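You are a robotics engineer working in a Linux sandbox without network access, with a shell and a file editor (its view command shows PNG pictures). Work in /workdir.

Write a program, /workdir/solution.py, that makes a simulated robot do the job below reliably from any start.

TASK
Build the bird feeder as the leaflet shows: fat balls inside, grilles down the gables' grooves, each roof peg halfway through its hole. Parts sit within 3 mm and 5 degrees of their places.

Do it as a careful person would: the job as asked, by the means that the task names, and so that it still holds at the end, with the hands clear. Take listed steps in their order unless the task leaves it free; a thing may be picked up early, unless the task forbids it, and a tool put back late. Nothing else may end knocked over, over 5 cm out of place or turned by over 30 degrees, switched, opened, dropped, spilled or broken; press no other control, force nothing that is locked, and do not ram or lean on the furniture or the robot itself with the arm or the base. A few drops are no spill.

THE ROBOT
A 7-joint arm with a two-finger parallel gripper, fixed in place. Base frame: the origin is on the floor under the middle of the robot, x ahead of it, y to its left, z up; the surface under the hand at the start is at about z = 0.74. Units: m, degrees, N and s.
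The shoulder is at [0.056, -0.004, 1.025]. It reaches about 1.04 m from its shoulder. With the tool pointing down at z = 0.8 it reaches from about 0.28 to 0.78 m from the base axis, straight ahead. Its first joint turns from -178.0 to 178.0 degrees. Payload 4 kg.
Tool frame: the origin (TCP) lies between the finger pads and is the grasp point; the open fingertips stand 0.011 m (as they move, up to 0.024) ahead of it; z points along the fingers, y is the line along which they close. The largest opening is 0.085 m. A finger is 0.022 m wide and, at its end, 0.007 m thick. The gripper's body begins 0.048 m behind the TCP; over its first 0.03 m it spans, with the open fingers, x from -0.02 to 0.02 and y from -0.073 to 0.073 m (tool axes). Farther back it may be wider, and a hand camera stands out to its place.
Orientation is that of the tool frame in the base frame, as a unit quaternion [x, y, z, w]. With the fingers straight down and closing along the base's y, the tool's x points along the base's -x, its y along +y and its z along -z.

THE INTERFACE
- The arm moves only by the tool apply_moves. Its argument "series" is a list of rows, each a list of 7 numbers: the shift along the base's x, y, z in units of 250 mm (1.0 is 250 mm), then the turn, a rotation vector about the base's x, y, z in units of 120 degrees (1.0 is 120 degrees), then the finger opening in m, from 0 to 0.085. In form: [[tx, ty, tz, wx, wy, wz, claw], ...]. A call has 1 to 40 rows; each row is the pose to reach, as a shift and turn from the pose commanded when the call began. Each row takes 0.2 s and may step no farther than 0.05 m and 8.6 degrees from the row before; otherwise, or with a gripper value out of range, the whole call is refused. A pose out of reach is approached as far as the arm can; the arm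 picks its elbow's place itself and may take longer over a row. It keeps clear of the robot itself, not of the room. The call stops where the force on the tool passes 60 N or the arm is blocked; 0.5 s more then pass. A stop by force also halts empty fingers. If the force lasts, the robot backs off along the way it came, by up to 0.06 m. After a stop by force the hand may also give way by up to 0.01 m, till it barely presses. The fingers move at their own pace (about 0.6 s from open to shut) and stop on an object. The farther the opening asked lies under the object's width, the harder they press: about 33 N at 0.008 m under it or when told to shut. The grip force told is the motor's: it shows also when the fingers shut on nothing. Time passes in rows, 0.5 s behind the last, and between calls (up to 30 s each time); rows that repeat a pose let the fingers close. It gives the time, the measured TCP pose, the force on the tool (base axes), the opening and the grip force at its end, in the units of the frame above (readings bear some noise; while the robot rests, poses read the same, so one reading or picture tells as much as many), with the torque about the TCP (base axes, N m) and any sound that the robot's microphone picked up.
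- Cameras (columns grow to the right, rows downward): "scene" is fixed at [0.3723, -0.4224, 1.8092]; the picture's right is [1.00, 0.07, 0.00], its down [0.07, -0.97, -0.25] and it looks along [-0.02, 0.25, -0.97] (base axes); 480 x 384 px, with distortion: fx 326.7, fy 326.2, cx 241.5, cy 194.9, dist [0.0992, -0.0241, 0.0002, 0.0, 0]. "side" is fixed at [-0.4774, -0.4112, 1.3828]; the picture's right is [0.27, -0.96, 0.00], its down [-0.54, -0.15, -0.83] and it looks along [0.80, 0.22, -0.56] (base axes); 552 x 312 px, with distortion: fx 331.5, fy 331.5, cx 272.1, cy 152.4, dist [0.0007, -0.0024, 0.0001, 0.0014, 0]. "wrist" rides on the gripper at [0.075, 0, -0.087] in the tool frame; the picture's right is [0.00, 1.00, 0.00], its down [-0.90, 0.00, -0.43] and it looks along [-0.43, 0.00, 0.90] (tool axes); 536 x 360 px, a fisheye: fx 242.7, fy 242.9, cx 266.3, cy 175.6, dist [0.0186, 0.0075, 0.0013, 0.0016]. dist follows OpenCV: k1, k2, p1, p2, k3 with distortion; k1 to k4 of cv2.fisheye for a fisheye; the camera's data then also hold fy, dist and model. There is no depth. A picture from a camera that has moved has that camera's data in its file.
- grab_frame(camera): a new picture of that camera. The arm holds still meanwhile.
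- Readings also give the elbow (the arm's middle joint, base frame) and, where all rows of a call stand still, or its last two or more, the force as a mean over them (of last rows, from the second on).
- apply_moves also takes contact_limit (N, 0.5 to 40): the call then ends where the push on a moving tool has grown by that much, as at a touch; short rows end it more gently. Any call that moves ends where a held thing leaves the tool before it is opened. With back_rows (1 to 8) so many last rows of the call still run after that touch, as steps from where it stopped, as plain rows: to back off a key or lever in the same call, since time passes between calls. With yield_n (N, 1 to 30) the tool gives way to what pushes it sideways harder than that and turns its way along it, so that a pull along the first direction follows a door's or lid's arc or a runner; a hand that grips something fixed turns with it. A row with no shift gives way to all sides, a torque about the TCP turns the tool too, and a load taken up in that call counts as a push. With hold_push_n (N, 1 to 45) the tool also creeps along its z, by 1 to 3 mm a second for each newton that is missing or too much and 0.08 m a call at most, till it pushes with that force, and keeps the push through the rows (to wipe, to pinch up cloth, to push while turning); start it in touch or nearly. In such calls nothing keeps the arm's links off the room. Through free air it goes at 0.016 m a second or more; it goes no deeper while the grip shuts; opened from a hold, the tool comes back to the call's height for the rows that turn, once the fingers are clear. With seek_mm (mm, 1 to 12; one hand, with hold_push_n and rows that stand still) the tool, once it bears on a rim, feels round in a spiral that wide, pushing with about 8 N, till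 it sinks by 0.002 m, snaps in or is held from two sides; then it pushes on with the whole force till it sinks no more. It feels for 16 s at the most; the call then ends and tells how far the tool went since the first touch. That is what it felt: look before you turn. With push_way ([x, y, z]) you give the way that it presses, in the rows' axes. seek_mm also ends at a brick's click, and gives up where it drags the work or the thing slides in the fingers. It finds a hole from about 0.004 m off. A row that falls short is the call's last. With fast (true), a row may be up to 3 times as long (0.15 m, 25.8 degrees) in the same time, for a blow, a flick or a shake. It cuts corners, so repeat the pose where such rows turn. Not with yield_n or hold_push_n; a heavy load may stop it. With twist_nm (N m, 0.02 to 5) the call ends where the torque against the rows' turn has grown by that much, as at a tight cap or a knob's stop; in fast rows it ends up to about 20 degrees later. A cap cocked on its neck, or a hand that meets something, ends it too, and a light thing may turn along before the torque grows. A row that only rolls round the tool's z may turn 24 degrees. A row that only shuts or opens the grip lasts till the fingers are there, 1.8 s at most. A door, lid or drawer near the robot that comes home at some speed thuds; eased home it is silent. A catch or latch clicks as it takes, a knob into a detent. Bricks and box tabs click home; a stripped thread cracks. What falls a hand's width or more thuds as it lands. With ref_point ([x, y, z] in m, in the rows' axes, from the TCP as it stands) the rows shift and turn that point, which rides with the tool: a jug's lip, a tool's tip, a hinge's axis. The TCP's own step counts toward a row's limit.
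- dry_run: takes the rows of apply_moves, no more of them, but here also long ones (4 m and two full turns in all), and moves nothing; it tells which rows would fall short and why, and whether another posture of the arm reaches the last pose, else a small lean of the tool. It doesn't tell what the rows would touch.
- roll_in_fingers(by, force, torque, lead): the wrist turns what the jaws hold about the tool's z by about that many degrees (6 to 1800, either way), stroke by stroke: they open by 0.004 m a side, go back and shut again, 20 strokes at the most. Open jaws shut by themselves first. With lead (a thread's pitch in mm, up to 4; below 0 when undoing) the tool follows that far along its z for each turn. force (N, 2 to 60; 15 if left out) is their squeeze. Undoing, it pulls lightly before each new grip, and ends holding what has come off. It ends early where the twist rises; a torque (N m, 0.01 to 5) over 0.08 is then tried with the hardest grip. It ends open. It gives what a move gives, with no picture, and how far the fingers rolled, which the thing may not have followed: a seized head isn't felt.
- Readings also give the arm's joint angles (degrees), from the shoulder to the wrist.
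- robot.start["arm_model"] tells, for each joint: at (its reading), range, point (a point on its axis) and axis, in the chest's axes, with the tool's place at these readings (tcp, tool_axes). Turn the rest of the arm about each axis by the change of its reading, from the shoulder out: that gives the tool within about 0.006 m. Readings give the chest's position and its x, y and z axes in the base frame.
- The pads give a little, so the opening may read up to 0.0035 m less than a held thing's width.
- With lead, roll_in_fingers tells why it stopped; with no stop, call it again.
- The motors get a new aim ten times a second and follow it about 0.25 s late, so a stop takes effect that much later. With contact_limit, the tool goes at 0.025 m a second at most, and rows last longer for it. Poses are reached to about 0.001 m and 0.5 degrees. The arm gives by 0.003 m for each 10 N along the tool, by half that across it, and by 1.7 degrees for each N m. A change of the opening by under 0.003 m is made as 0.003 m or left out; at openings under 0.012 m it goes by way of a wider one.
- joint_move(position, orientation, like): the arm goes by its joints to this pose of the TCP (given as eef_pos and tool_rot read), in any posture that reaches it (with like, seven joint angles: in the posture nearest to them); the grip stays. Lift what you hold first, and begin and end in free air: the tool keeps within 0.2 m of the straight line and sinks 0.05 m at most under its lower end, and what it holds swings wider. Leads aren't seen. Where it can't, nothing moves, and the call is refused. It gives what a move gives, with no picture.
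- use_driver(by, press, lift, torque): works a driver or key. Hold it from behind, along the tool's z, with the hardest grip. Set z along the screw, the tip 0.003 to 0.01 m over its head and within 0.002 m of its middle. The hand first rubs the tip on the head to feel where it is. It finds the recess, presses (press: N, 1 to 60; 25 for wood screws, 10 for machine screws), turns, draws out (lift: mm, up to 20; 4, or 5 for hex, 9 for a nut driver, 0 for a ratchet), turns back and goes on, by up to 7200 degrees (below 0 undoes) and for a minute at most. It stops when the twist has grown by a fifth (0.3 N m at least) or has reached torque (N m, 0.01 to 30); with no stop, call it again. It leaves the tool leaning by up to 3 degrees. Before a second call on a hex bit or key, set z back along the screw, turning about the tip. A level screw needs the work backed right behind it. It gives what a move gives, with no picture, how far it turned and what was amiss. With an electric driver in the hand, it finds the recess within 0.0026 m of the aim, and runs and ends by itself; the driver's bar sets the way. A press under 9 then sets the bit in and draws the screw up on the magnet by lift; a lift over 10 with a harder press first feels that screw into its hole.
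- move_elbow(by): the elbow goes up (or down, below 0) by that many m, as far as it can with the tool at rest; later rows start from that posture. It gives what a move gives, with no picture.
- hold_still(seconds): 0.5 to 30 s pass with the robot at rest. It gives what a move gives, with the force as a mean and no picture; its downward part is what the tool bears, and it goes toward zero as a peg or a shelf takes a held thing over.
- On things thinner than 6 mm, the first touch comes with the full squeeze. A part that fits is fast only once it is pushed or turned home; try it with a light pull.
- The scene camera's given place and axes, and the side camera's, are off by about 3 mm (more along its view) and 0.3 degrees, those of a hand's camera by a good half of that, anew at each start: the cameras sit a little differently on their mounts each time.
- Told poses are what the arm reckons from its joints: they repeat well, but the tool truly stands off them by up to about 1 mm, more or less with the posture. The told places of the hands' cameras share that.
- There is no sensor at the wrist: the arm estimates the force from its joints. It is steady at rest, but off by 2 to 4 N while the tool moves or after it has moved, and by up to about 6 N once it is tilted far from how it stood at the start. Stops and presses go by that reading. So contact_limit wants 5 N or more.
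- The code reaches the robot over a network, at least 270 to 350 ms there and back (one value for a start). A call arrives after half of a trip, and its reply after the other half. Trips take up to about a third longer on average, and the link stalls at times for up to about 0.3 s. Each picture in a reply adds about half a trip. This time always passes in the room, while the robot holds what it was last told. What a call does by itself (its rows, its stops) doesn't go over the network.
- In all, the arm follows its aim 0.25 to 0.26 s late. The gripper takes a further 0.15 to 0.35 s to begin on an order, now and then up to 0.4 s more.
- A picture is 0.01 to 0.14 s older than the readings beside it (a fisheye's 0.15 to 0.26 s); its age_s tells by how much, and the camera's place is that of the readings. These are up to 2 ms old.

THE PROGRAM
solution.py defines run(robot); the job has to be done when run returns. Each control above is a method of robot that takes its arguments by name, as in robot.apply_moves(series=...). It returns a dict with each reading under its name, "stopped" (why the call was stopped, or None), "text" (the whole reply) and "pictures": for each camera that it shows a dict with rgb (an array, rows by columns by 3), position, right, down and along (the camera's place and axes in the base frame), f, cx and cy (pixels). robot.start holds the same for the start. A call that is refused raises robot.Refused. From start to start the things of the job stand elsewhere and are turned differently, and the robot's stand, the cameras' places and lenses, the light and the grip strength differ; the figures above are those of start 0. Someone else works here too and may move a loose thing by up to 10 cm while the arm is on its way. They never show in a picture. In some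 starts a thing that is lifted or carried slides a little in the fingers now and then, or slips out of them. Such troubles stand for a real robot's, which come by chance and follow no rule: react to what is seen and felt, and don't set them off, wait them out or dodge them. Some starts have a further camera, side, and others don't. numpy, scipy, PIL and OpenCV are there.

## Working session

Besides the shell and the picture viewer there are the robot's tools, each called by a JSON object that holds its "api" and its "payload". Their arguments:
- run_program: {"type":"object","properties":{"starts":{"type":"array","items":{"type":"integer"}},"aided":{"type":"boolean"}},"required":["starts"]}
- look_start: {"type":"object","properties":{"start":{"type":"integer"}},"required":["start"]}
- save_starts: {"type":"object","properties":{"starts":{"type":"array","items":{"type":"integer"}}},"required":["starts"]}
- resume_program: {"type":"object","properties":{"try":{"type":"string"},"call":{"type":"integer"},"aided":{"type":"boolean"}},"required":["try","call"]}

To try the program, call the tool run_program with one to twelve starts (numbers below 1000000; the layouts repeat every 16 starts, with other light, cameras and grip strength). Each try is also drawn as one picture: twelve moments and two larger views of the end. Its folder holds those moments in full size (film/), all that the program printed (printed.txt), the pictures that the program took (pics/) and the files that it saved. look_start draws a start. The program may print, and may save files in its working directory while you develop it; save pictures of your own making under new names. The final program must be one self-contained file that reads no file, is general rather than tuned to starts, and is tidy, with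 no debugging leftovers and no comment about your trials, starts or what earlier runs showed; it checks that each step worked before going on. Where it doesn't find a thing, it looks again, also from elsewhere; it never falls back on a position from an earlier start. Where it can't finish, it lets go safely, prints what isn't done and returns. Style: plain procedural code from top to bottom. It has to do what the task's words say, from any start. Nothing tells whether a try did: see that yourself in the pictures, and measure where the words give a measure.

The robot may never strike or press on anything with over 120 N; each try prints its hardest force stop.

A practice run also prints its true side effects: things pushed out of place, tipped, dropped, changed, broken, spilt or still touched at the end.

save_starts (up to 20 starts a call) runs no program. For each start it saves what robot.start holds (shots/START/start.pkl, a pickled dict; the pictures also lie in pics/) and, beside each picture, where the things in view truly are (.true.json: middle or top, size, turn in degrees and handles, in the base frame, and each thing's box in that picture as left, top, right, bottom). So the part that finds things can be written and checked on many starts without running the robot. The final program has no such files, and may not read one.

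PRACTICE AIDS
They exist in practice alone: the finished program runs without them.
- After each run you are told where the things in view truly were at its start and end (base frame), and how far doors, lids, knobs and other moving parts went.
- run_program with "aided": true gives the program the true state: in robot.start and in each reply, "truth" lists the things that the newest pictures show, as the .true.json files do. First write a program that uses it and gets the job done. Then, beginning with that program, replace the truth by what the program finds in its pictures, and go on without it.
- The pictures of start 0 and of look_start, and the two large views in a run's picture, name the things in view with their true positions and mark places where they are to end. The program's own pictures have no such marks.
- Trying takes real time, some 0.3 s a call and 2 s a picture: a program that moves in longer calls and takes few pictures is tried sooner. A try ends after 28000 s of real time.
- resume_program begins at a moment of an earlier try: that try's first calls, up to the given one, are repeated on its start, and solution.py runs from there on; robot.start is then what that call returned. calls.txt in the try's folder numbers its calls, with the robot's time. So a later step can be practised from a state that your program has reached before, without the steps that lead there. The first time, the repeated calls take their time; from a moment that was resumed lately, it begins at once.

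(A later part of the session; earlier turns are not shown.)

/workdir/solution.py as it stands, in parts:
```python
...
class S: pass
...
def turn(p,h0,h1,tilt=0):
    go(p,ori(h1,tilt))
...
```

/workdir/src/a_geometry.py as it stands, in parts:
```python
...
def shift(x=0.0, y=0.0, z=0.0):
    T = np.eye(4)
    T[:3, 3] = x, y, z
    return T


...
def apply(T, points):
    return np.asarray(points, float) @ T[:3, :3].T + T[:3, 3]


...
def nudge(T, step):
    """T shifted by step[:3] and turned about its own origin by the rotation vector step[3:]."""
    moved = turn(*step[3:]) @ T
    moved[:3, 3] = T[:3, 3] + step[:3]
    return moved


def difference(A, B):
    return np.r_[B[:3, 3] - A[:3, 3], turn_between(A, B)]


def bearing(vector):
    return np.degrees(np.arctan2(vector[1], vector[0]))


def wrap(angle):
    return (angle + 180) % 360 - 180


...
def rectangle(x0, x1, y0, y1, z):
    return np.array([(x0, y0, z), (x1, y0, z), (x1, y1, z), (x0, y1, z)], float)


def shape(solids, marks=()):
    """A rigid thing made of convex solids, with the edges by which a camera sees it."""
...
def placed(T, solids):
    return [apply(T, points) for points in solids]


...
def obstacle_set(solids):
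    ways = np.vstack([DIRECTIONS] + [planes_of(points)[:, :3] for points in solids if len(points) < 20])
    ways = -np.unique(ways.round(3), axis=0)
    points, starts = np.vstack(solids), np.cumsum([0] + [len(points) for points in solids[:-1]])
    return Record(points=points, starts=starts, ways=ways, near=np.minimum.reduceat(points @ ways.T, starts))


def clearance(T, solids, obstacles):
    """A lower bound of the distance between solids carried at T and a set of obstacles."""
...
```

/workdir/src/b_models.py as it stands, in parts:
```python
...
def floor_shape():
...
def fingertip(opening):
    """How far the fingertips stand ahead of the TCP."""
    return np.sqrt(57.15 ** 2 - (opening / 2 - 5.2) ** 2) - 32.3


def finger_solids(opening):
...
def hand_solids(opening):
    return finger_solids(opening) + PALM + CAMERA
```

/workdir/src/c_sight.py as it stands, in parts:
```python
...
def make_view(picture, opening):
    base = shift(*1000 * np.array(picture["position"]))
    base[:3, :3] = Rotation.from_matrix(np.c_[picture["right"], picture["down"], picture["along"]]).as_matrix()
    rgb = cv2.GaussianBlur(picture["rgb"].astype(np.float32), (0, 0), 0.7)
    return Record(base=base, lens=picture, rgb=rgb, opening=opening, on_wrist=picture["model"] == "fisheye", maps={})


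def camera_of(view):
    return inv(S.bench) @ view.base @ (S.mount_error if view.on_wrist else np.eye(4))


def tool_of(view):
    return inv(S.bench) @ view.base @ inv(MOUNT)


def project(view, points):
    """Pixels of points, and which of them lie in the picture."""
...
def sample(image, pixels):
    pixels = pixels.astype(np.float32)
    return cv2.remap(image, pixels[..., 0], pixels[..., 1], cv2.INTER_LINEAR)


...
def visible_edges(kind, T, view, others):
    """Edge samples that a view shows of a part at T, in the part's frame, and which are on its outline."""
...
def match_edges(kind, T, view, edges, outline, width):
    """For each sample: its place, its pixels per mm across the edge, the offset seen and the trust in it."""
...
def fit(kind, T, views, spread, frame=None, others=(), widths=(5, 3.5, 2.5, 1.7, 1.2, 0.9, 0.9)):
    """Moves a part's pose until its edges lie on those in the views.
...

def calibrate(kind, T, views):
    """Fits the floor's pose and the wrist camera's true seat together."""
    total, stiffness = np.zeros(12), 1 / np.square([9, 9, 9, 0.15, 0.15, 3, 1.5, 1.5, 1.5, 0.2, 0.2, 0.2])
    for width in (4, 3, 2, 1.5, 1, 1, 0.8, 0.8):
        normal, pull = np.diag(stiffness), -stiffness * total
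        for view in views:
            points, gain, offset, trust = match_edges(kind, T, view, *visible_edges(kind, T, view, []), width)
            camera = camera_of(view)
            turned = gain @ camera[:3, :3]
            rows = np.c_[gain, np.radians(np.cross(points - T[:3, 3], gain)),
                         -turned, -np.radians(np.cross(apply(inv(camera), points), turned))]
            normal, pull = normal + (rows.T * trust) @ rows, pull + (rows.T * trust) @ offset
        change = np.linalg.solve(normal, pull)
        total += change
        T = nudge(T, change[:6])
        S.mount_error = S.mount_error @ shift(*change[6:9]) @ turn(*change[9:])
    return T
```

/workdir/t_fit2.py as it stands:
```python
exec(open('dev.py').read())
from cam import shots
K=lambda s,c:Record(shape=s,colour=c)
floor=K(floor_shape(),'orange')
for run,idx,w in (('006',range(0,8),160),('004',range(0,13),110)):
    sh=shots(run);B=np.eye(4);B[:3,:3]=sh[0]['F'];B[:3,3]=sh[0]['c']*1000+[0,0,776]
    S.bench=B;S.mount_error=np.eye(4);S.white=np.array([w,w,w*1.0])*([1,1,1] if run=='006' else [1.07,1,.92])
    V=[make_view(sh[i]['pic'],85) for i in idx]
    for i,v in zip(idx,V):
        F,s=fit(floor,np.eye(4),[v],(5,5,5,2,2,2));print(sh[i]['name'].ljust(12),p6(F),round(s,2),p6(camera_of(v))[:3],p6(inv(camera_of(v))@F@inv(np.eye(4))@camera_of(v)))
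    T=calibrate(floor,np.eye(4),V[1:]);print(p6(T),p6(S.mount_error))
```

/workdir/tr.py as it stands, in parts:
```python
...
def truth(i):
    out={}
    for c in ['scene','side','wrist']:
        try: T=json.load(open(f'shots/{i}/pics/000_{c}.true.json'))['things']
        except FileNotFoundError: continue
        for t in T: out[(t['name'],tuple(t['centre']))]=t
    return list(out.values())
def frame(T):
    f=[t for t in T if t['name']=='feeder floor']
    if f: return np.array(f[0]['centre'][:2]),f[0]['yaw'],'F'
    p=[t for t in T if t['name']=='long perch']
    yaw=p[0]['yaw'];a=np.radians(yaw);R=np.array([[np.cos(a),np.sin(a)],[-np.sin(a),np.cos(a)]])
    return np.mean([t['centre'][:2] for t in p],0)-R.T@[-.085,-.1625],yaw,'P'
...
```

```bash
cd /workdir && python - <<'E'
s=open('src/c_sight.py').read()
a=s.index('def calibrate')
s=s[:a]+'''def calibrate(kind, T, views):
    """Fits the floor's pose and the wrist camera's true seat together; each view may be a little off by itself."""
    total, stiffness = np.zeros(12), 1 / np.square([9, 9, 9, 0.1, 0.1, 3, 1.5, 1.5, 2, 0.2, 0.2, 0.2])
    scatter = np.diag(1 / np.square([0.3, 0.3, 0.3, 0.06, 0.06, 0.06]))
    for width in (4, 3, 2, 1.5, 1, 1, 0.8, 0.8):
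        normal, pull = np.diag(stiffness), -stiffness * total
        for view in views:
            edges, outline = visible_edges(kind, T, view, [])
            if len(edges) < 30:
                continue
            points, gain, offset, trust = match_edges(kind, T, view, edges, outline, width)
            camera = camera_of(view)
            turned = gain @ camera[:3, :3]
            rows = np.c_[gain, np.radians(np.cross(points - T[:3, 3], gain)),
                         -turned, -np.radians(np.cross(apply(inv(camera), points), turned))]
            square, side = (rows.T * trust) @ rows, (rows.T * trust) @ offset
            slack = square[:, 6:] @ inv(square[6:, 6:] + scatter)
            normal, pull = normal + square - slack @ square[6:], pull + side - slack @ side[6:]
        change = np.linalg.solve(normal, pull)
        total += change
        T = nudge(T, change[:6])
        S.mount_error = S.mount_error @ shift(*change[6:9]) @ turn(*change[9:])
    return T


def clear_of_hand(view):
    """1 where a picture shows the room, 0 where it shows the gripper."""
    if "clear" not in view.maps:
        clear = np.ones(view.rgb.shape[:2], np.float32)
        for points in finger_solids(view.opening) + PALM[:1] if view.on_wrist else []:
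            pixels = project(view, apply(tool_of(view), (points[:, None] + points).reshape(-1, 3) / 2))[0]
            cv2.fillConvexPoly(clear, cv2.convexHull(pixels.round().astype(np.int32)), 0)
        view.maps["clear"] = clear
    return view.maps["clear"]


def from_above(views, images, xs, ys, z):
    """The mean of the views' images over a level grid, and how many views see each cell."""
    gx, gy = np.meshgrid(xs, ys)
    total, count = 0.0, 0.0
    for view, image in zip(views, images):
        pixels, inside = project(view, np.c_[gx.ravel(), gy.ravel(), np.full(gx.size, z)])
        pixels = pixels.reshape(*gx.shape, 2)
        weight = inside.reshape(gx.shape) * sample(clear_of_hand(view), pixels)
        total, count = total + weight * sample(image, pixels), count + weight
    return (total / (count + 1e-6)).astype(np.float32), count


def floor_guesses(views):
    """Likely poses of the wooden floor on its grey board, seen in the base frame, the best first."""
    xs, ys = np.arange(-300, 1100, 5.0), np.arange(-900, 900, 5.0)
    u, v = np.meshgrid(np.arange(-300, 301, 5), np.arange(-300, 301, 5))
    tones = [np.log((view.rgb[..., 1] + 8) / (view.rgb[..., 2] + 8)) for view in views]
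    tone, count = from_above(views, [np.clip(t - np.median(t), -0.4, 0.4) for t in tones], xs, ys, -8)
    guesses = []
    for yaw in range(0, 180, 3):
        x, y = apply(turn(z=-yaw), np.c_[u.ravel(), v.ravel(), np.zeros(u.size)]).T[:2].reshape(2, *u.shape)
        wood = (abs(x) < 156) & (abs(y) < 76)
        rim = (abs(x) < 200) & (abs(y) < 120) & ((abs(x) > 168) | (abs(y) > 88))
        score = cv2.filter2D(tone, -1, (wood / wood.sum() - rim / rim.sum()).astype(np.float32)) * (count > 0.5)
        row, column = np.unravel_index(score.argmax(), score.shape)
        away = bearing((xs[column], ys[row])) - 90
        guesses.append((score.max(), shift(xs[column], ys[row]) @ turn(z=away + wrap(2 * (yaw - away)) / 2)))
    return [T for _, T in sorted(guesses, key=lambda guess: -guess[0])]


def board_white(view, floor):
    """The board's colour, read along the floor's near side."""
    points = [(x, y, BOARD) for x in range(-190, 150, 6) for y in range(-125, -94, 6)]
    pixels, inside = project(view, apply(floor, points))
    inside &= sample(clear_of_hand(view), pixels[None])[0] > 0.5
    return np.median(sample(view.rgb, pixels[None])[0][inside], axis=0) if inside.sum() > 40 else None

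'''
open('src/c_sight.py','w').write(s)
E
cat > src/d_motion.py <<'E'

# ---------------------------------------------------------------- moving the arm

SHOULDER, UPPER_ARM, FOREARM, WRIST = np.array([60.0, 0.0, 1025.0]), 420.8, 314.3, 309.5
ROOM = [box(-405, 900, -265, 400, -100, TABLE), box(-370, 370, -225, 115, TABLE, BOARD),
        np.vstack([rectangle(-190, 350, 122, 400, TABLE), rectangle(-190, 350, 270, 400, 235)]),
        box(-700, -485, -900, 500, -100, 900)]


class Trouble(Exception):
    """A step didn't go as planned."""


def facing(heading, lean=0.0, roll=0.0):
    """Fingers down, the camera looking toward heading; lean swings the fingers that way, roll to the side."""
    return turn(z=heading) @ turn(x=roll, y=-lean) @ turn(y=180)


def angles_of(T):
    """The heading, lean and roll of a tool pose; the heading runs through the turns that the wrist can make."""
    pointing = T[:3, 2]
    axis = np.cross(-Z, pointing)
    swing = axis / (norm(axis) + 1e-9) * np.degrees(np.arccos(np.clip(-pointing[2], -1, 1)))
    heading = bearing(-(turn(*-swing) @ T)[:3, 0])
    wrist = T[:3, 3] - WRIST * pointing
    inward = 270 + wrap(bearing(apply(inv(S.bench), SHOULDER) - wrist) - 270)
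    roll, lean, _ = apply(turn(z=-heading), swing)
    return np.array([inward + wrap(heading - inward), -lean, roll])


def posture(T):
    """The joint angles that reach a tool pose with the elbow up, or None if it's too near a limit."""
    B = S.bench @ T
    wrist = B[:3, 3] - WRIST * B[:3, 2] - SHOULDER
    span = norm(wrist)
    if not 262 < span < 716:
        return None
    elbow = np.degrees(np.arccos((span ** 2 - UPPER_ARM ** 2 - FOREARM ** 2) / (2 * UPPER_ARM * FOREARM)))
    shoulder = np.degrees(np.arccos(wrist[2] / span)
                          - np.arccos((UPPER_ARM ** 2 + span ** 2 - FOREARM ** 2) / (2 * UPPER_ARM * span)))
    hand = (turn(z=bearing(wrist)) @ turn(y=shoulder + elbow))[:3, :3].T @ B[:3, :3]
    twist, bend = bearing(hand[:, 2]), np.degrees(np.arccos(np.clip(hand[2, 2], -1, 1)))
    spin = wrap(180 - bearing((-hand[2, 0], hand[2, 1])))
    if not 12 < bend < 112 or abs(twist) > 85 or abs(spin) > 165:
        return None
    return [bearing(wrist), shoulder, 0.0, elbow, -twist, bend, spin]


def read(reply):
    base = shift(*1000 * np.array(reply["eef_pos"]))
    base[:3, :3] = Rotation.from_quat(reply["tool_rot"]).as_matrix()
    S.reply, S.tool, S.width = reply, inv(S.bench) @ base, 1000 * reply["width"]


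def pose_along(steps, T):
    """The pose on a chain of steps that lies nearest to T."""
    poses = [nudge(A, difference(A, B) * share) for A, B in zip(steps, steps[1:])
             for share in np.linspace(0, 1, 2 + int(8 * norm(difference(A, B))))]
    return min(poses, key=lambda P: norm(difference(P, T)))


def move(*targets, opening=None, pace=40.0, rest=0, **options):
    """Goes straight from pose to pose, so many mm a row. Gives None, or why it stopped short."""
    S.opening = S.opening if opening is None else float(np.clip(opening, 0, 85))
    steps = [S.aim]
    for target in targets or [S.aim]:
        start, way = steps[-1], difference(steps[-1], target)
        count = int(max(1, np.ceil(norm(way[:3]) / pace), np.ceil(norm(way[3:]) / min(8, pace / 4))))
        steps += [nudge(start, way * k / count) for k in range(1, count + 1)]
    steps += steps[-1:] * rest
    for first in range(0, len(steps) - 1, 20):
        chain = [S.aim] + steps[first + 1:first + 21]
        rows = [difference(S.bench @ S.aim, S.bench @ T) / (250, 250, 250, 120, 120, 120) for T in chain[1:]]
        read(S.robot.apply_moves(series=[row.tolist() + [S.opening / 1000] for row in rows], **options))
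        error = difference(chain[-1], S.tool)
        if S.reply["stopped"] and "contact_limit" in options and norm(S.reply["ft_force"]) < 45:
            S.aim = pose_along(chain, S.tool)
        elif S.reply["stopped"] or norm(error) > 4:
            S.aim = S.tool
        else:
            S.aim = chain[-1]
            continue
        return S.reply["stopped"] or "the arm fell short"
    return None


def surroundings(without=()):
    """Everything on the bench that the hand must keep clear of."""
    solids = ROOM + S.racks
    for part in S.parts:
        if part.pose is not None and part is not S.held and not any(part is other for other in without):
            solids = solids + placed(part.pose, part.kind.hulls)
    return obstacle_set(solids)


def carried_solids():
    return hand_solids(S.width) + (placed(S.grip, S.held.kind.hulls) if S.held else [])


def route(A, B, obstacles):
    """The lowest, shortest way from A to B that keeps its distance from everything, or None."""
    solids, start, end = carried_solids(), angles_of(A), angles_of(B)
    length = max(norm(B[:3, 3] - A[:3, 3]), 2.5 * norm(end - start), 1.0)
    margins = [min(15.0, clearance(T, solids, obstacles) - 1.5) for T in (A, B)]
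    detours = product((0, 20, 45, 75, 110, 150, 200), (0, -50, -100, -160), (0.35, 0.1, 0.0))
    for up, aside, slope in sorted(detours, key=lambda d: 1.5 * d[0] - d[1] - 20 * d[2]):
        marks = [(0, 0), (slope, 1), (1 - slope, 1), (1, 0)]
        path, rise = [], np.array([0, aside, up])
        for leg, ((s0, b0), (s1, b1)) in enumerate(zip(marks, marks[1:])):
            count = int(np.ceil(np.hypot((s1 - s0) * length, (b1 - b0) * norm(rise)) / 18))
            path += [(s0 + (s1 - s0) * k / count, b0 + (b1 - b0) * k / count) for k in range(1, count + 1)]
        poses = [shift(*A[:3, 3] + s * (B[:3, 3] - A[:3, 3]) + b * rise) @ facing(*start + s * (end - start))
                 for s, b in path]
        needs = [min([15.0] + [m + 0.25 * norm(difference(T, E)) for m, E in zip(margins, (A, B))]) for T in poses]
        if all(posture(T) for T in poses[len(poses) // 4:]) and all(
                clearance(T, solids, obstacles) > need for T, need in zip(poses, needs)):
            return poses[:-1][1::2] + [B]
    return None


def travel(target, opening=None):
    path = route(S.aim, target, surroundings())
    if path is None:
        raise Trouble("no free way")
    stopped = move(*path, opening=opening)
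    if stopped:
        raise Trouble(stopped)


def look(camera="wrist"):
    return make_view(S.robot.grab_frame(camera=camera)["pictures"][camera], S.width)


def look_at(point, distance, heading=270, lean=0, roll=0):
    """A wrist picture of a point, from about so far beyond the fingers, as near that way as the arm can stand."""
    obstacles, solids = surroundings(), carried_solids()
    changes = product((0, 40, 90), (0, -25, 25, -50, 50), (0, -12, 12, -25, 25, -38, 38), (0, -12, 12, -25, 25))
    for farther, *change in sorted(changes, key=lambda c: norm(np.multiply(c, (0.4, 0.6, 1, 1)))):
        T = shift(*point) @ facing(*np.add((heading, lean, roll), change)) @ shift(-35, 0, -distance - farther)
        if posture(T) and clearance(T, solids, obstacles) > 16 and route(S.aim, T, obstacles):
            travel(T)
            return look()
    raise Trouble("no place to look from")

E
cat > tail_log.py <<'E'

# ---- development logging
import pickle, time, traceback
np.set_printoptions(suppress=True, linewidth=220, precision=2)
def p6(T): return np.r_[T[:3, 3], Rotation.from_matrix(T[:3, :3]).as_rotvec(degrees=True)].round(2)
LOG = Record(n=0, truth={}, tag='')
def dump(**k):
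    with open('log.pkl', 'ab') as f: pickle.dump(k, f)
def state():
    return dict(bench=S.bench, mount_error=S.mount_error, white=getattr(S, 'white', None), grip=getattr(S, 'grip', None),
                held=S.parts.index(S.held) if S.held and False else next((i for i, p in enumerate(S.parts) if p is S.held), None),
                parts=[(p.kind.name, p.pose) for p in S.parts], racks=S.racks)
class Spy:
    def __init__(self, robot): self.robot = robot; self.start = robot.start; self.Refused = robot.Refused
    def __getattr__(self, name):
        def call(**k):
            r = getattr(self.robot, name)(**k); LOG.n += 1
            if name == 'grab_frame':
                pic = dict(r['pictures'][k['camera']]); pic['rgb'] = cv2.imencode('.png', pic['rgb'])[1]
                LOG.last = r.get('truth')
                dump(call=LOG.n, pic=pic, opening=S.width, truth=r.get('truth'), tag=LOG.tag, **state())
            elif r.get('stopped') or 'sound' in r['text'].lower() or 'heard' in r['text'].lower():
                print(f'   [{LOG.n}]', r['text'][:330].replace('\n', ' '))
            return r
        return call
E
cat > tail_data.py <<'E'
def run(robot):
    robot = Spy(robot)
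    S.robot, S.bench, S.mount_error, S.parts, S.held, S.racks = robot, shift(z=776), np.eye(4), [], None, []
    read(robot.start); S.aim, S.opening = S.tool, 85.0
    floor = Record(name='floor', shape=floor_shape(), colour='orange'); floor.hulls = floor.shape.solids
    views = [make_view(p, S.width) for p in robot.start['pictures'].values()]
    G = floor_guesses(views)[0]
    S.bench = S.bench @ G; read(robot.start); S.aim = S.tool
    print('bench', p6(S.bench))
    T = shift(0, -120, 250) @ facing(270)
    high = shift(*T[:3, 3]) @ shift(*-S.aim[:3, 3]) @ S.aim
    print(move(shift(z=max(0, 250 - S.aim[2, 3])) @ S.aim, high))
    B = S.bench @ T
    read(robot.joint_move(position=(B[:3, 3] / 1000).tolist(), orientation=Rotation.from_matrix(B[:3, :3]).as_quat().tolist(), like=[float(q) for q in posture(T)]))
    S.aim = T
    print(np.round(posture(T)), S.reply['joint angles'])
    S.racks = [box(-400, -190, -260, 115, -24, 140), box(-400, 560, -260, 115, -24, 45)]
    v = look(); S.white = board_white(v, np.eye(4))
    F, s = fit(floor, np.eye(4), [v], (15, 15, 4, .1, .1, 4), widths=(12, 9, 7, 5, 3.5, 2.5, 1.7, 1.2, .9)); print(p6(F), s, S.white)
    S.bench = S.bench @ shift(F[0, 3], F[1, 3]) @ turn(z=bearing(F[:3, 0])); S.aim = inv(shift(F[0, 3], F[1, 3]) @ turn(z=bearing(F[:3, 0]))) @ S.aim
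    views = [v]
    for point, d, h, l, r in [((-60, -90, -10), 200, 180, 0, 0), ((-280, -60, -10), 200, 180, 10, 0), ((-270, -130, -10), 200, 270, -15, 0), ((-250, -20, -10), 200, 300, -25, 0),
                              ((0, -170, -10), 170, 270, 0, 0), ((300, -150, -10), 190, 270, 0, 0), ((330, -60, -10), 190, 360, 0, 0),
                              ((60, 0, 0), 100, 360, 0, 0), ((-40, 0, 0), 100, 360, 15, 0), ((0, 0, 0), 90, 270, -25, 0), ((-70, 0, 0), 90, 180, -5, 0), ((50, 0, 0), 110, 180, 30, 0)]:
        t = time.time()
        views.append(look_at(point, d, h, l, r))
        print(point, p6(S.aim)[:3], angles_of(S.aim), 'err', difference(S.aim, S.tool), np.round(posture(S.aim)), np.round(S.reply['joint angles']), round(time.time() - t, 1))
    F = calibrate(floor, np.eye(4), views); print('floor', p6(F), 'mount', p6(S.mount_error))
    look('scene')
    if abs(robot.start['eef_pos'][1] - 0.025) < 1e-3:
        S.racks = []
        for w in (0, 10, 40, 70, 85):
            move(shift(0, -35, 45) @ facing(270), opening=w, rest=4)
            look()
            print(move(shift(0, -35, 0) @ facing(270), pace=2, contact_limit=8)); r = robot.hold_still(seconds=1); read(r)
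            print('touch', w, S.width, p6(S.tool)[:3], r['ft_force'], fingertip(w))
        move(shift(0, -35, 45) @ facing(270))
E
cat > build.py <<'E'
import sys,glob
s=''.join(open(f).read() for f in sorted(glob.glob('/workdir/src/*.py')))
for t in sys.argv[1:]: s+=open(f'/workdir/tail_{t}.py').read()
open('/workdir/solution.py','w').write(s); compile(s,'s','exec'); print(len(s.splitlines()),'lines')
E
python build.py log data; python t_fit2.py | grep -v "^[a-z]"
cat > t_bench.py <<'E'
exec(open('dev.py').read())
from tr import truth,frame
S.mount_error=np.eye(4)
for i in list(range(32))+[37,53,69,85]:
    s=pickle.load(open(f'shots/{i}/start.pkl','rb'));S.bench=shift(z=776)
    c,yaw,w=frame(truth(i));out=[]
    for cams in (('scene','side','wrist'),('scene','wrist')):
        G=floor_guesses([make_view(s['pictures'][k],85) for k in cams])[0]
        out+=[(G[:2,3]-c*1000).round(),round(wrap(bearing(G[:3,0])-yaw))]
    print(i,*out)
E
python t_bench.py | paste - - -
```

```text
645 lines
[-0.38 -1.18 -0.77  0.01  0.02  0.49] [-0.28 -1.71  2.95  0.06 -0.01 -0.1 ]
[-0.43 -0.25  0.24  0.01 -0.02  0.14] [ 0.45  0.66  0.51  0.07 -0.01 -0.06]
0 [-1.  0.] 0 [4. 0.] 0	1 [4. 0.] 0 [4. 5.] 0	2 [-5.  0.] 0 [-5.  0.] 0
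3 [-2. -1.] 0 [ 3. -1.] 0	4 [-3.  0.] 0 [-3.  0.] 0	5 [0. 0.] 0 [0. 0.] 0
6 [-1.  5.] 0 [-1.  0.] 0	7 [-1.  6.] 0 [-1.  6.] 0	8 [-3.  0.] 0 [-3. -5.] 0
9 [0. 0.] 0 [0. 0.] 0	10 [-5.  0.] 0 [0. 0.] 0	11 [0. 0.] 0 [0. 0.] 0
12 [-2.  0.] 0 [-2.  0.] 0	13 [3. 0.] 0 [3. 0.] 0	14 [-2.  0.] 0 [3. 0.] 0
15 [-1.  0.] 0 [-1.  5.] 0	16 [-1.  0.] 0 [-1.  0.] 0	17 [-1.  5.] 0 [-1.  5.] 0
18 [0. 0.] 0 [0. 0.] 0	19 [-2. -1.] 0 [ 3. -1.] 0	20 [2. 5.] 0 [ 2. 10.] 0
21 [ 0. -5.] 0 [  0. -10.] 0	22 [-6.  0.] 0 [-6.  0.] 0	23 [-1.  1.] 0 [4. 1.] 0
24 [2. 5.] 0 [ 7. 10.] 0	25 [0. 0.] 0 [0. 0.] 0	26 [-5.  0.] 0 [-5.  0.] 0
27 [-5.  0.] 0 [0. 0.] 0	28 [4. 0.] 0 [4. 0.] 0	29 [-2.  0.] 0 [-2.  0.] 0
30 [-7.  0.] 0 [-7.  0.] 0	31 [-1.  0.] 0 [-1. -5.] 0	37 [-5.  0.] 0 [0. 0.] 0
53 [-5. -0.] 0 [-5. -5.] 0	69 [ 0. -0.] 0 [ 0. -5.] 0	85 [-5.  5.] 0 [-5.  5.] 0
```

{"api": "run_program", "payload": {"starts": [0,101,104,105,106,107,111,114,118,119,125,113], "aided": true}}

```text
start 0: the program ran to its end; ended at 103 s after 49 calls; force stops 0; side effects: none; picture: runs/008_start0/film.png
truly, at the start (base frame, m): green gable middle [0.651, -0.12, 0.832], turned -135.0 degrees; wire grille middle [0.565, -0.071, 0.792], turned -135.0 degrees; short roof peg middle [0.242, -0.246, 0.767], turned -135.0 degrees; long perch middle [0.357, -0.131, 0.767], turned -135.0 degrees; sunflower seed cup middle [0.675, -0.054, 0.767], turned -81.0 degrees; green gable middle [0.601, -0.17, 0.832], turned 45.0 degrees; wire grille middle [0.526, -0.033, 0.792], turned -135.0 degrees; short roof peg middle [0.21, -0.214, 0.767], turned -135.0 degrees; long perch middle [0.325, -0.099, 0.767], turned -135.0 degrees; peanut cup middle [0.4, 0.03, 0.767], turned 1.0 degrees; fat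 ball middle [0.152, -0.279, 0.781], turned -135.0 degrees; fat ball middle [0.063, -0.31, 0.776], turned 135.0 degrees; fat ball middle [-0.01, -0.402, 0.776], turned 77.0 degrees; red feeder roof middle [0.194, -0.477, 0.78], turned -45.0 degrees; joinery board middle [0.357, -0.251, 0.759], turned -135.0 degrees; feeder floor middle [0.396, -0.29, 0.776], turned -135.0 degrees
truly, at the end (base frame, m): green gable middle [0.651, -0.12, 0.832], turned -135.0 degrees; wire grille middle [0.565, -0.071, 0.792], turned -135.0 degrees; short roof peg middle [0.242, -0.246, 0.767], turned -135.0 degrees; long perch middle [0.357, -0.131, 0.767], turned -135.0 degrees; sunflower seed cup middle [0.675, -0.054, 0.767], turned -81.0 degrees; green gable middle [0.601, -0.17, 0.832], turned 45.0 degrees; wire grille middle [0.526, -0.033, 0.792], turned -135.0 degrees; short roof peg middle [0.21, -0.214, 0.767], turned -135.0 degrees; long perch middle [0.325, -0.099, 0.767], turned -135.0 degrees; peanut cup middle [0.4, 0.03, 0.767], turned 1.0 degrees; fat ball middle [0.152, -0.279, 0.781], turned -135.0 degrees; fat ball middle [0.063, -0.31, 0.776], turned 135.0 degrees; fat ball middle [-0.01, -0.402, 0.776], turned 77.0 degrees; red feeder roof middle [0.194, -0.477, 0.78], turned -45.0 degrees; feeder floor middle [0.396, -0.29, 0.776], turned -135.0 degrees; joinery board middle [0.357, -0.251, 0.759], turned -135.0 degrees
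s z of: [230.0, -240.0] chest
stopped in row 15: the force on the tool changed by as much as was asked; the commanded pose now lies on the row's line, as far along as the tool got
touch 0 0.0 [  0.15 -34.96  23.1 ] [-0.2, -0.6, 0.5] 24.612937896404546
   [35] clock: 73.9 eef_pos: [0.3688, -0.2646, 0.7994] tool_rot: [0.925, -0.38, -0.001, 0.0] ft_force: [-0.8, 0.0, 1.7] ft_torque: [0.15, 0.04, 0.14] width: 0.01 finger_force: 0.2 joint angles: [-38.8, 34.2, 2.8, 112.9, -2.7, 33.1, -1.4] elbow: [0.2409, -0.152, 1.3731] joints allow a turn about the tool's z of: [230.0, -240.0] chest pos
stopped in row 14: the force on the tool changed by as much as was asked; the commanded pose now lies on the row's line, as far along as the tool got
touch 10 10.0 [  0.3  -34.96  23.4 ] [-0.6, -0.3, 1.1] 24.849650042673055
   [39] clock: 82.1 eef_pos: [0.3686, -0.2645, 0.7976] tool_rot: [0.925, -0.38, -0.001, 0.0] ft_force: [-1.6, 0.5, 1.9] ft_torque: [0.05, -0.07, 0.27] width: 0.04 finger_force: 0.1 joint angles: [-38.8, 34.4, 2.8, 113.1, -2.9, 32.8, -1.2] elbow: [0.2418, -0.1531, 1.3722] joints allow a turn about the tool's z of: [230.0, -240.0] chest p
stopped in row 15: the force on the tool changed by as much as was asked; the commanded pose now lies on the row's line, as far along as the tool got
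touch 40 40.0 [  0.29 -35.24  21.6 ] [-1.1, 0.4, 1.5] 22.90038496242576
   [43] clock: 90.9 eef_pos: [0.3696, -0.2651, 0.7914] tool_rot: [0.925, -0.38, -0.001, 0.0] ft_force: [-0.9, 0.0, 1.5] ft_torque: [0.02, -0.04, 0.16] width: 0.0699 finger_force: 0.2 joint angles: [-38.7, 35.2, 2.8, 113.1, -3.1, 31.8, -1.0] elbow: [0.2458, -0.1561, 1.3681] joints allow a turn about the tool's z of: [230.0, -240.0] chest
stopped in row 18: the force on the tool changed by as much as was asked; the commanded pose now lies on the row's line, as far along as the tool got
touch 70 69.9 [  0.02 -34.39  15.4 ] [-0.9, -0.2, 1.2] 16.465587251667543
   [47] clock: 100.2 eef_pos: [0.3689, -0.2651, 0.786] tool_rot: [0.925, -0.38, -0.001, 0.0] ft_force: [-1.2, -0.1, 0.9] ft_torque: [0.13, 0.04, 0.13] width: 0.0852 finger_force: 0.2 joint angles: [-38.8, 35.9, 2.9, 113.4, -3.3, 31.0, -0.7] elbow: [0.2491, -0.1591, 1.3659] joints allow a turn about the tool's z of: [230.0, -240.0] chest
stopped in row 20: the force on the tool changed by as much as was asked; the commanded pose now lies on the row's line, as far along as the tool got
touch 85 85.2 [  0.44 -34.82  10.1 ] [-1.0, -0.1, 0.6] 10.9993360226228

start 101: the program ran to its end; ended at 58 s after 28 calls; force stops 0; side effects: none; picture: runs/008_start101/film.png
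truly, at the start (base frame, m): green gable middle [0.495, 0.375, 0.832], turned -90.0 degrees; wire grille middle [0.4, 0.349, 0.792], turned -90.0 degrees; short roof peg middle [0.295, -0.003, 0.767], turned -90.0 degrees; long perch middle [0.295, 0.16, 0.767], turned -90.0 degrees; sunflower seed cup middle [0.265, 0.455, 0.763], turned 133.0 degrees; green gable middle [0.495, 0.305, 0.832], turned 90.0 degrees; wire grille middle [0.345, 0.349, 0.792], turned -90.0 degrees; short roof peg middle [0.25, -0.003, 0.767], turned -90.0 degrees; long perch middle [0.25, 0.16, 0.767], turned -90.0 degrees; peanut cup middle [0.177, 0.298, 0.76], turned 102.0 degrees; fat ball middle [0.255, -0.09, 0.781], turned -90.0 degrees; fat ball middle [0.218, -0.283, 0.776], turned 29.0 degrees; fat ball middle [0.39, -0.319, 0.764], turned 8.0 degrees; red feeder roof middle [0.425, -0.2, 0.78], turned 0.0 degrees; bird feeder leaflet middle [0.669, -0.037, 0.873], turned -91.0 degrees; small honey pot middle [0.455, -0.38, 0.766], turned -90.0 degrees
truly, at the end (base frame, m): green gable middle [0.495, 0.375, 0.832], turned -90.0 degrees; wire grille middle [0.4, 0.349, 0.792], turned -90.0 degrees; short roof peg middle [0.295, -0.003, 0.767], turned -90.0 degrees; long perch middle [0.295, 0.16, 0.767], turned -90.0 degrees; sunflower seed cup middle [0.265, 0.455, 0.763], turned 133.0 degrees; green gable middle [0.495, 0.305, 0.832], turned 90.0 degrees; wire grille middle [0.345, 0.349, 0.792], turned -90.0 degrees; short roof peg middle [0.25, -0.003, 0.767], turned -90.0 degrees; long perch middle [0.25, 0.16, 0.767], turned -90.0 degrees; peanut cup middle [0.177, 0.298, 0.76], turned 102.0 degrees; fat ball middle [0.255, -0.09, 0.781], turned -90.0 degrees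; fat ball middle [0.218, -0.283, 0.776], turned 29.0 degrees; fat ball middle [0.39, -0.319, 0.764], turned 8.0 degrees; red feeder roof middle [0.425, -0.2, 0.78], turned 0.0 degrees; feeder floor middle [0.435, 0.075, 0.776], turned -90.0 degrees; joinery board middle [0.38, 0.075, 0.759], turned -90.0 degrees
bench [435.  80. 776.   0.   0. -90.]
None
[ 17.  -4.   0. 114.  -0.  70. -17.] [20.5, -3.8, 3.5, 114.2, 0.1, 69.6, -17.3]
[ 7.19  0.97 -0.1   0.   -0.01 -0.21] 0.82010947004556 [102.09  92.77  83.52]
(-60, -90, -10) [-95. -90. 190.] [180.  -0.   0.] err [ 0.94  0.29  0.3  -0.08  0.08  0.05] [  30.    9.    0.  113.   -0.   58. -121.] [  30.    9.   -0.  113.   -0.   58. -120.] 3.2
(-280, -60, -10) [-279.74  -60.    193.04] [180.  10.   0.] err [ 0.47  0.51 -0.34  0.05 -0.18 -0.2 ] [  43.   22.    0.   95.   -9.   56. -129.] [  38.   22.   -8.   95.   -5.   56. -133.] 2.6
(-270, -130, -10) [-270.   -215.57  174.13] [270. -15.  -0.] err [ 0.7   0.42 -0.33  0.06  0.04 -0.13] [ 77.  14.   0. 112.  19.  52. -88.] [ 57.  15. -24. 112.  26.  54. -96.] 3.8
(-250, -20, -10) [-210.45  -88.5   177.  ] [300. -13.  -0.] err [-0.01 -0.14 -0.1   0.21 -0.07 -0.06] [ 48.  11.   0. 114.   6.  42. -22.] [  4.  19. -55. 113.  30.  47. -45.] 3.1
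(0, -170, -10) [  -0. -205.  160.] [270.  -0.   0.] err [-0.34 -0.97 -0.6   0.23  0.23 -0.13] [ 23.  -8.   0. 137.   0.  51. -23.] [-19. -10. -34. 136.  -7.  52. -11.] 3.3
(300, -150, -10) [ 300. -185.  180.] [270.  -0.   0.] err [ 0.29 -0.37  0.3   0.11  0.23 -0.02] [-50.   5.   0. 120.   0.  55.  50.] [-32.   5.  20. 120.  -2.  56.  53.] 2.8
(330, -60, -10) [365. -60. 180.] [360.  -0.   0.] err [-0.27  0.46 -0.4  -0.24  0.08  0.05] [-43.  21.   0.  97.  -0.  61. 133.] [-40.  22.   4.  97.  -2.  62. 134.] 4.2
(60, 0, 0) [ 95.  -0. 100.] [360.  -0.   0.] err [-0.28 -0.52  0.1  -0.16 -0.   -0.11] [ -3.  22.   0. 114.   0.  43.  93.] [ -6.  23.  -4. 114.   2.  44.  91.] 4.3
(-40, 0, 0) [-32.07  -0.   105.65] [360.  15.   0.] err [-0.01  0.01  0.15 -0.05  0.14 -0.04] [ 26.  27.   0. 107.  17.  54.  53.] [ 27.  27.   2. 107.  16.  54.  54.] 3.6
(0, 0, 0) [ -0.   -54.35  79.82] [270. -13.   0.] err [ 1.01  0.18  0.38 -0.03 -0.09 -0.03] [ 16.  15.   0. 136.  12.  17. -28.] [ 33.  15.  21. 136.  -7.  17.  -7.] 5.4
(-70, 0, 0) [-112.71    0.     86.61] [180.  -5.   0.] err [ 0.52  0.12 -0.31  0.1  -0.11 -0.19] [  29.   30.    0.  105.    6.   48. -124.] [ 62.  36.  50. 106. -28.  54. -91.] 4.2
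(50, 0, 0) [ 74.69  -0.   112.76] [180.  30.   0.] err [-0.57 -0.3  -0.56  0.08 -0.08  0.19] [-23.  29.   0. 111. -33.  58. -45.] [  4.  32.  38. 112. -47.  70. -30.] 4.3
floor [-1.95 -0.93 -0.66  0.14 -0.03  0.18] mount [-1.79  0.7   1.38  0.07  0.06 -0.13]

start 104: the program ran to its end; ended at 57 s after 28 calls; force stops 0; side effects: none; picture: runs/008_start104/film.png
truly, at the start (base frame, m): green gable middle [0.827, -0.085, 0.832], turned -135.0 degrees; wire grille middle [0.742, -0.036, 0.792], turned -135.0 degrees; short roof peg middle [0.419, -0.211, 0.767], turned -135.0 degrees; long perch middle [0.534, -0.096, 0.767], turned -135.0 degrees; sunflower seed cup middle [0.865, -0.01, 0.763], turned 136.0 degrees; green gable middle [0.778, -0.135, 0.832], turned 45.0 degrees; wire grille middle [0.703, 0.003, 0.792], turned -135.0 degrees; short roof peg middle [0.387, -0.179, 0.767], turned -135.0 degrees; long perch middle [0.502, -0.064, 0.767], turned -135.0 degrees; peanut cup middle [0.512, 0.024, 0.761], turned 27.0 degrees; fat ball middle [0.329, -0.244, 0.781], turned -135.0 degrees; fat ball middle [0.272, -0.301, 0.781], turned -135.0 degrees; fat ball middle [0.199, -0.397, 0.776], turned 41.0 degrees; red feeder roof middle [0.371, -0.442, 0.78], turned -45.0 degrees
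truly, at the end (base frame, m): green gable middle [0.827, -0.085, 0.832], turned -135.0 degrees; wire grille middle [0.742, -0.036, 0.792], turned -135.0 degrees; short roof peg middle [0.419, -0.211, 0.767], turned -135.0 degrees; long perch middle [0.534, -0.096, 0.767], turned -135.0 degrees; sunflower seed cup middle [0.865, -0.01, 0.763], turned 136.0 degrees; green gable middle [0.778, -0.135, 0.832], turned 45.0 degrees; wire grille middle [0.703, 0.003, 0.792], turned -135.0 degrees; short roof peg middle [0.387, -0.179, 0.767], turned -135.0 degrees; long perch middle [0.502, -0.064, 0.767], turned -135.0 degrees; peanut cup middle [0.512, 0.024, 0.761], turned 27.0 degrees; fat ball middle [0.329, -0.244, 0.781], turned -135.0 degrees; fat ball middle [0.272, -0.301, 0.781], turned -135.0 degrees; fat ball middle [0.199, -0.397, 0.776], turned 41.0 degrees; red feeder roof middle [0.371, -0.442, 0.78], turned -45.0 degrees; feeder floor middle [0.573, -0.255, 0.776], turned -135.0 degrees; joinery board middle [0.534, -0.216, 0.759], turned -135.0 degrees
bench [ 570. -255.  776.   -0.   -0. -135.]
None
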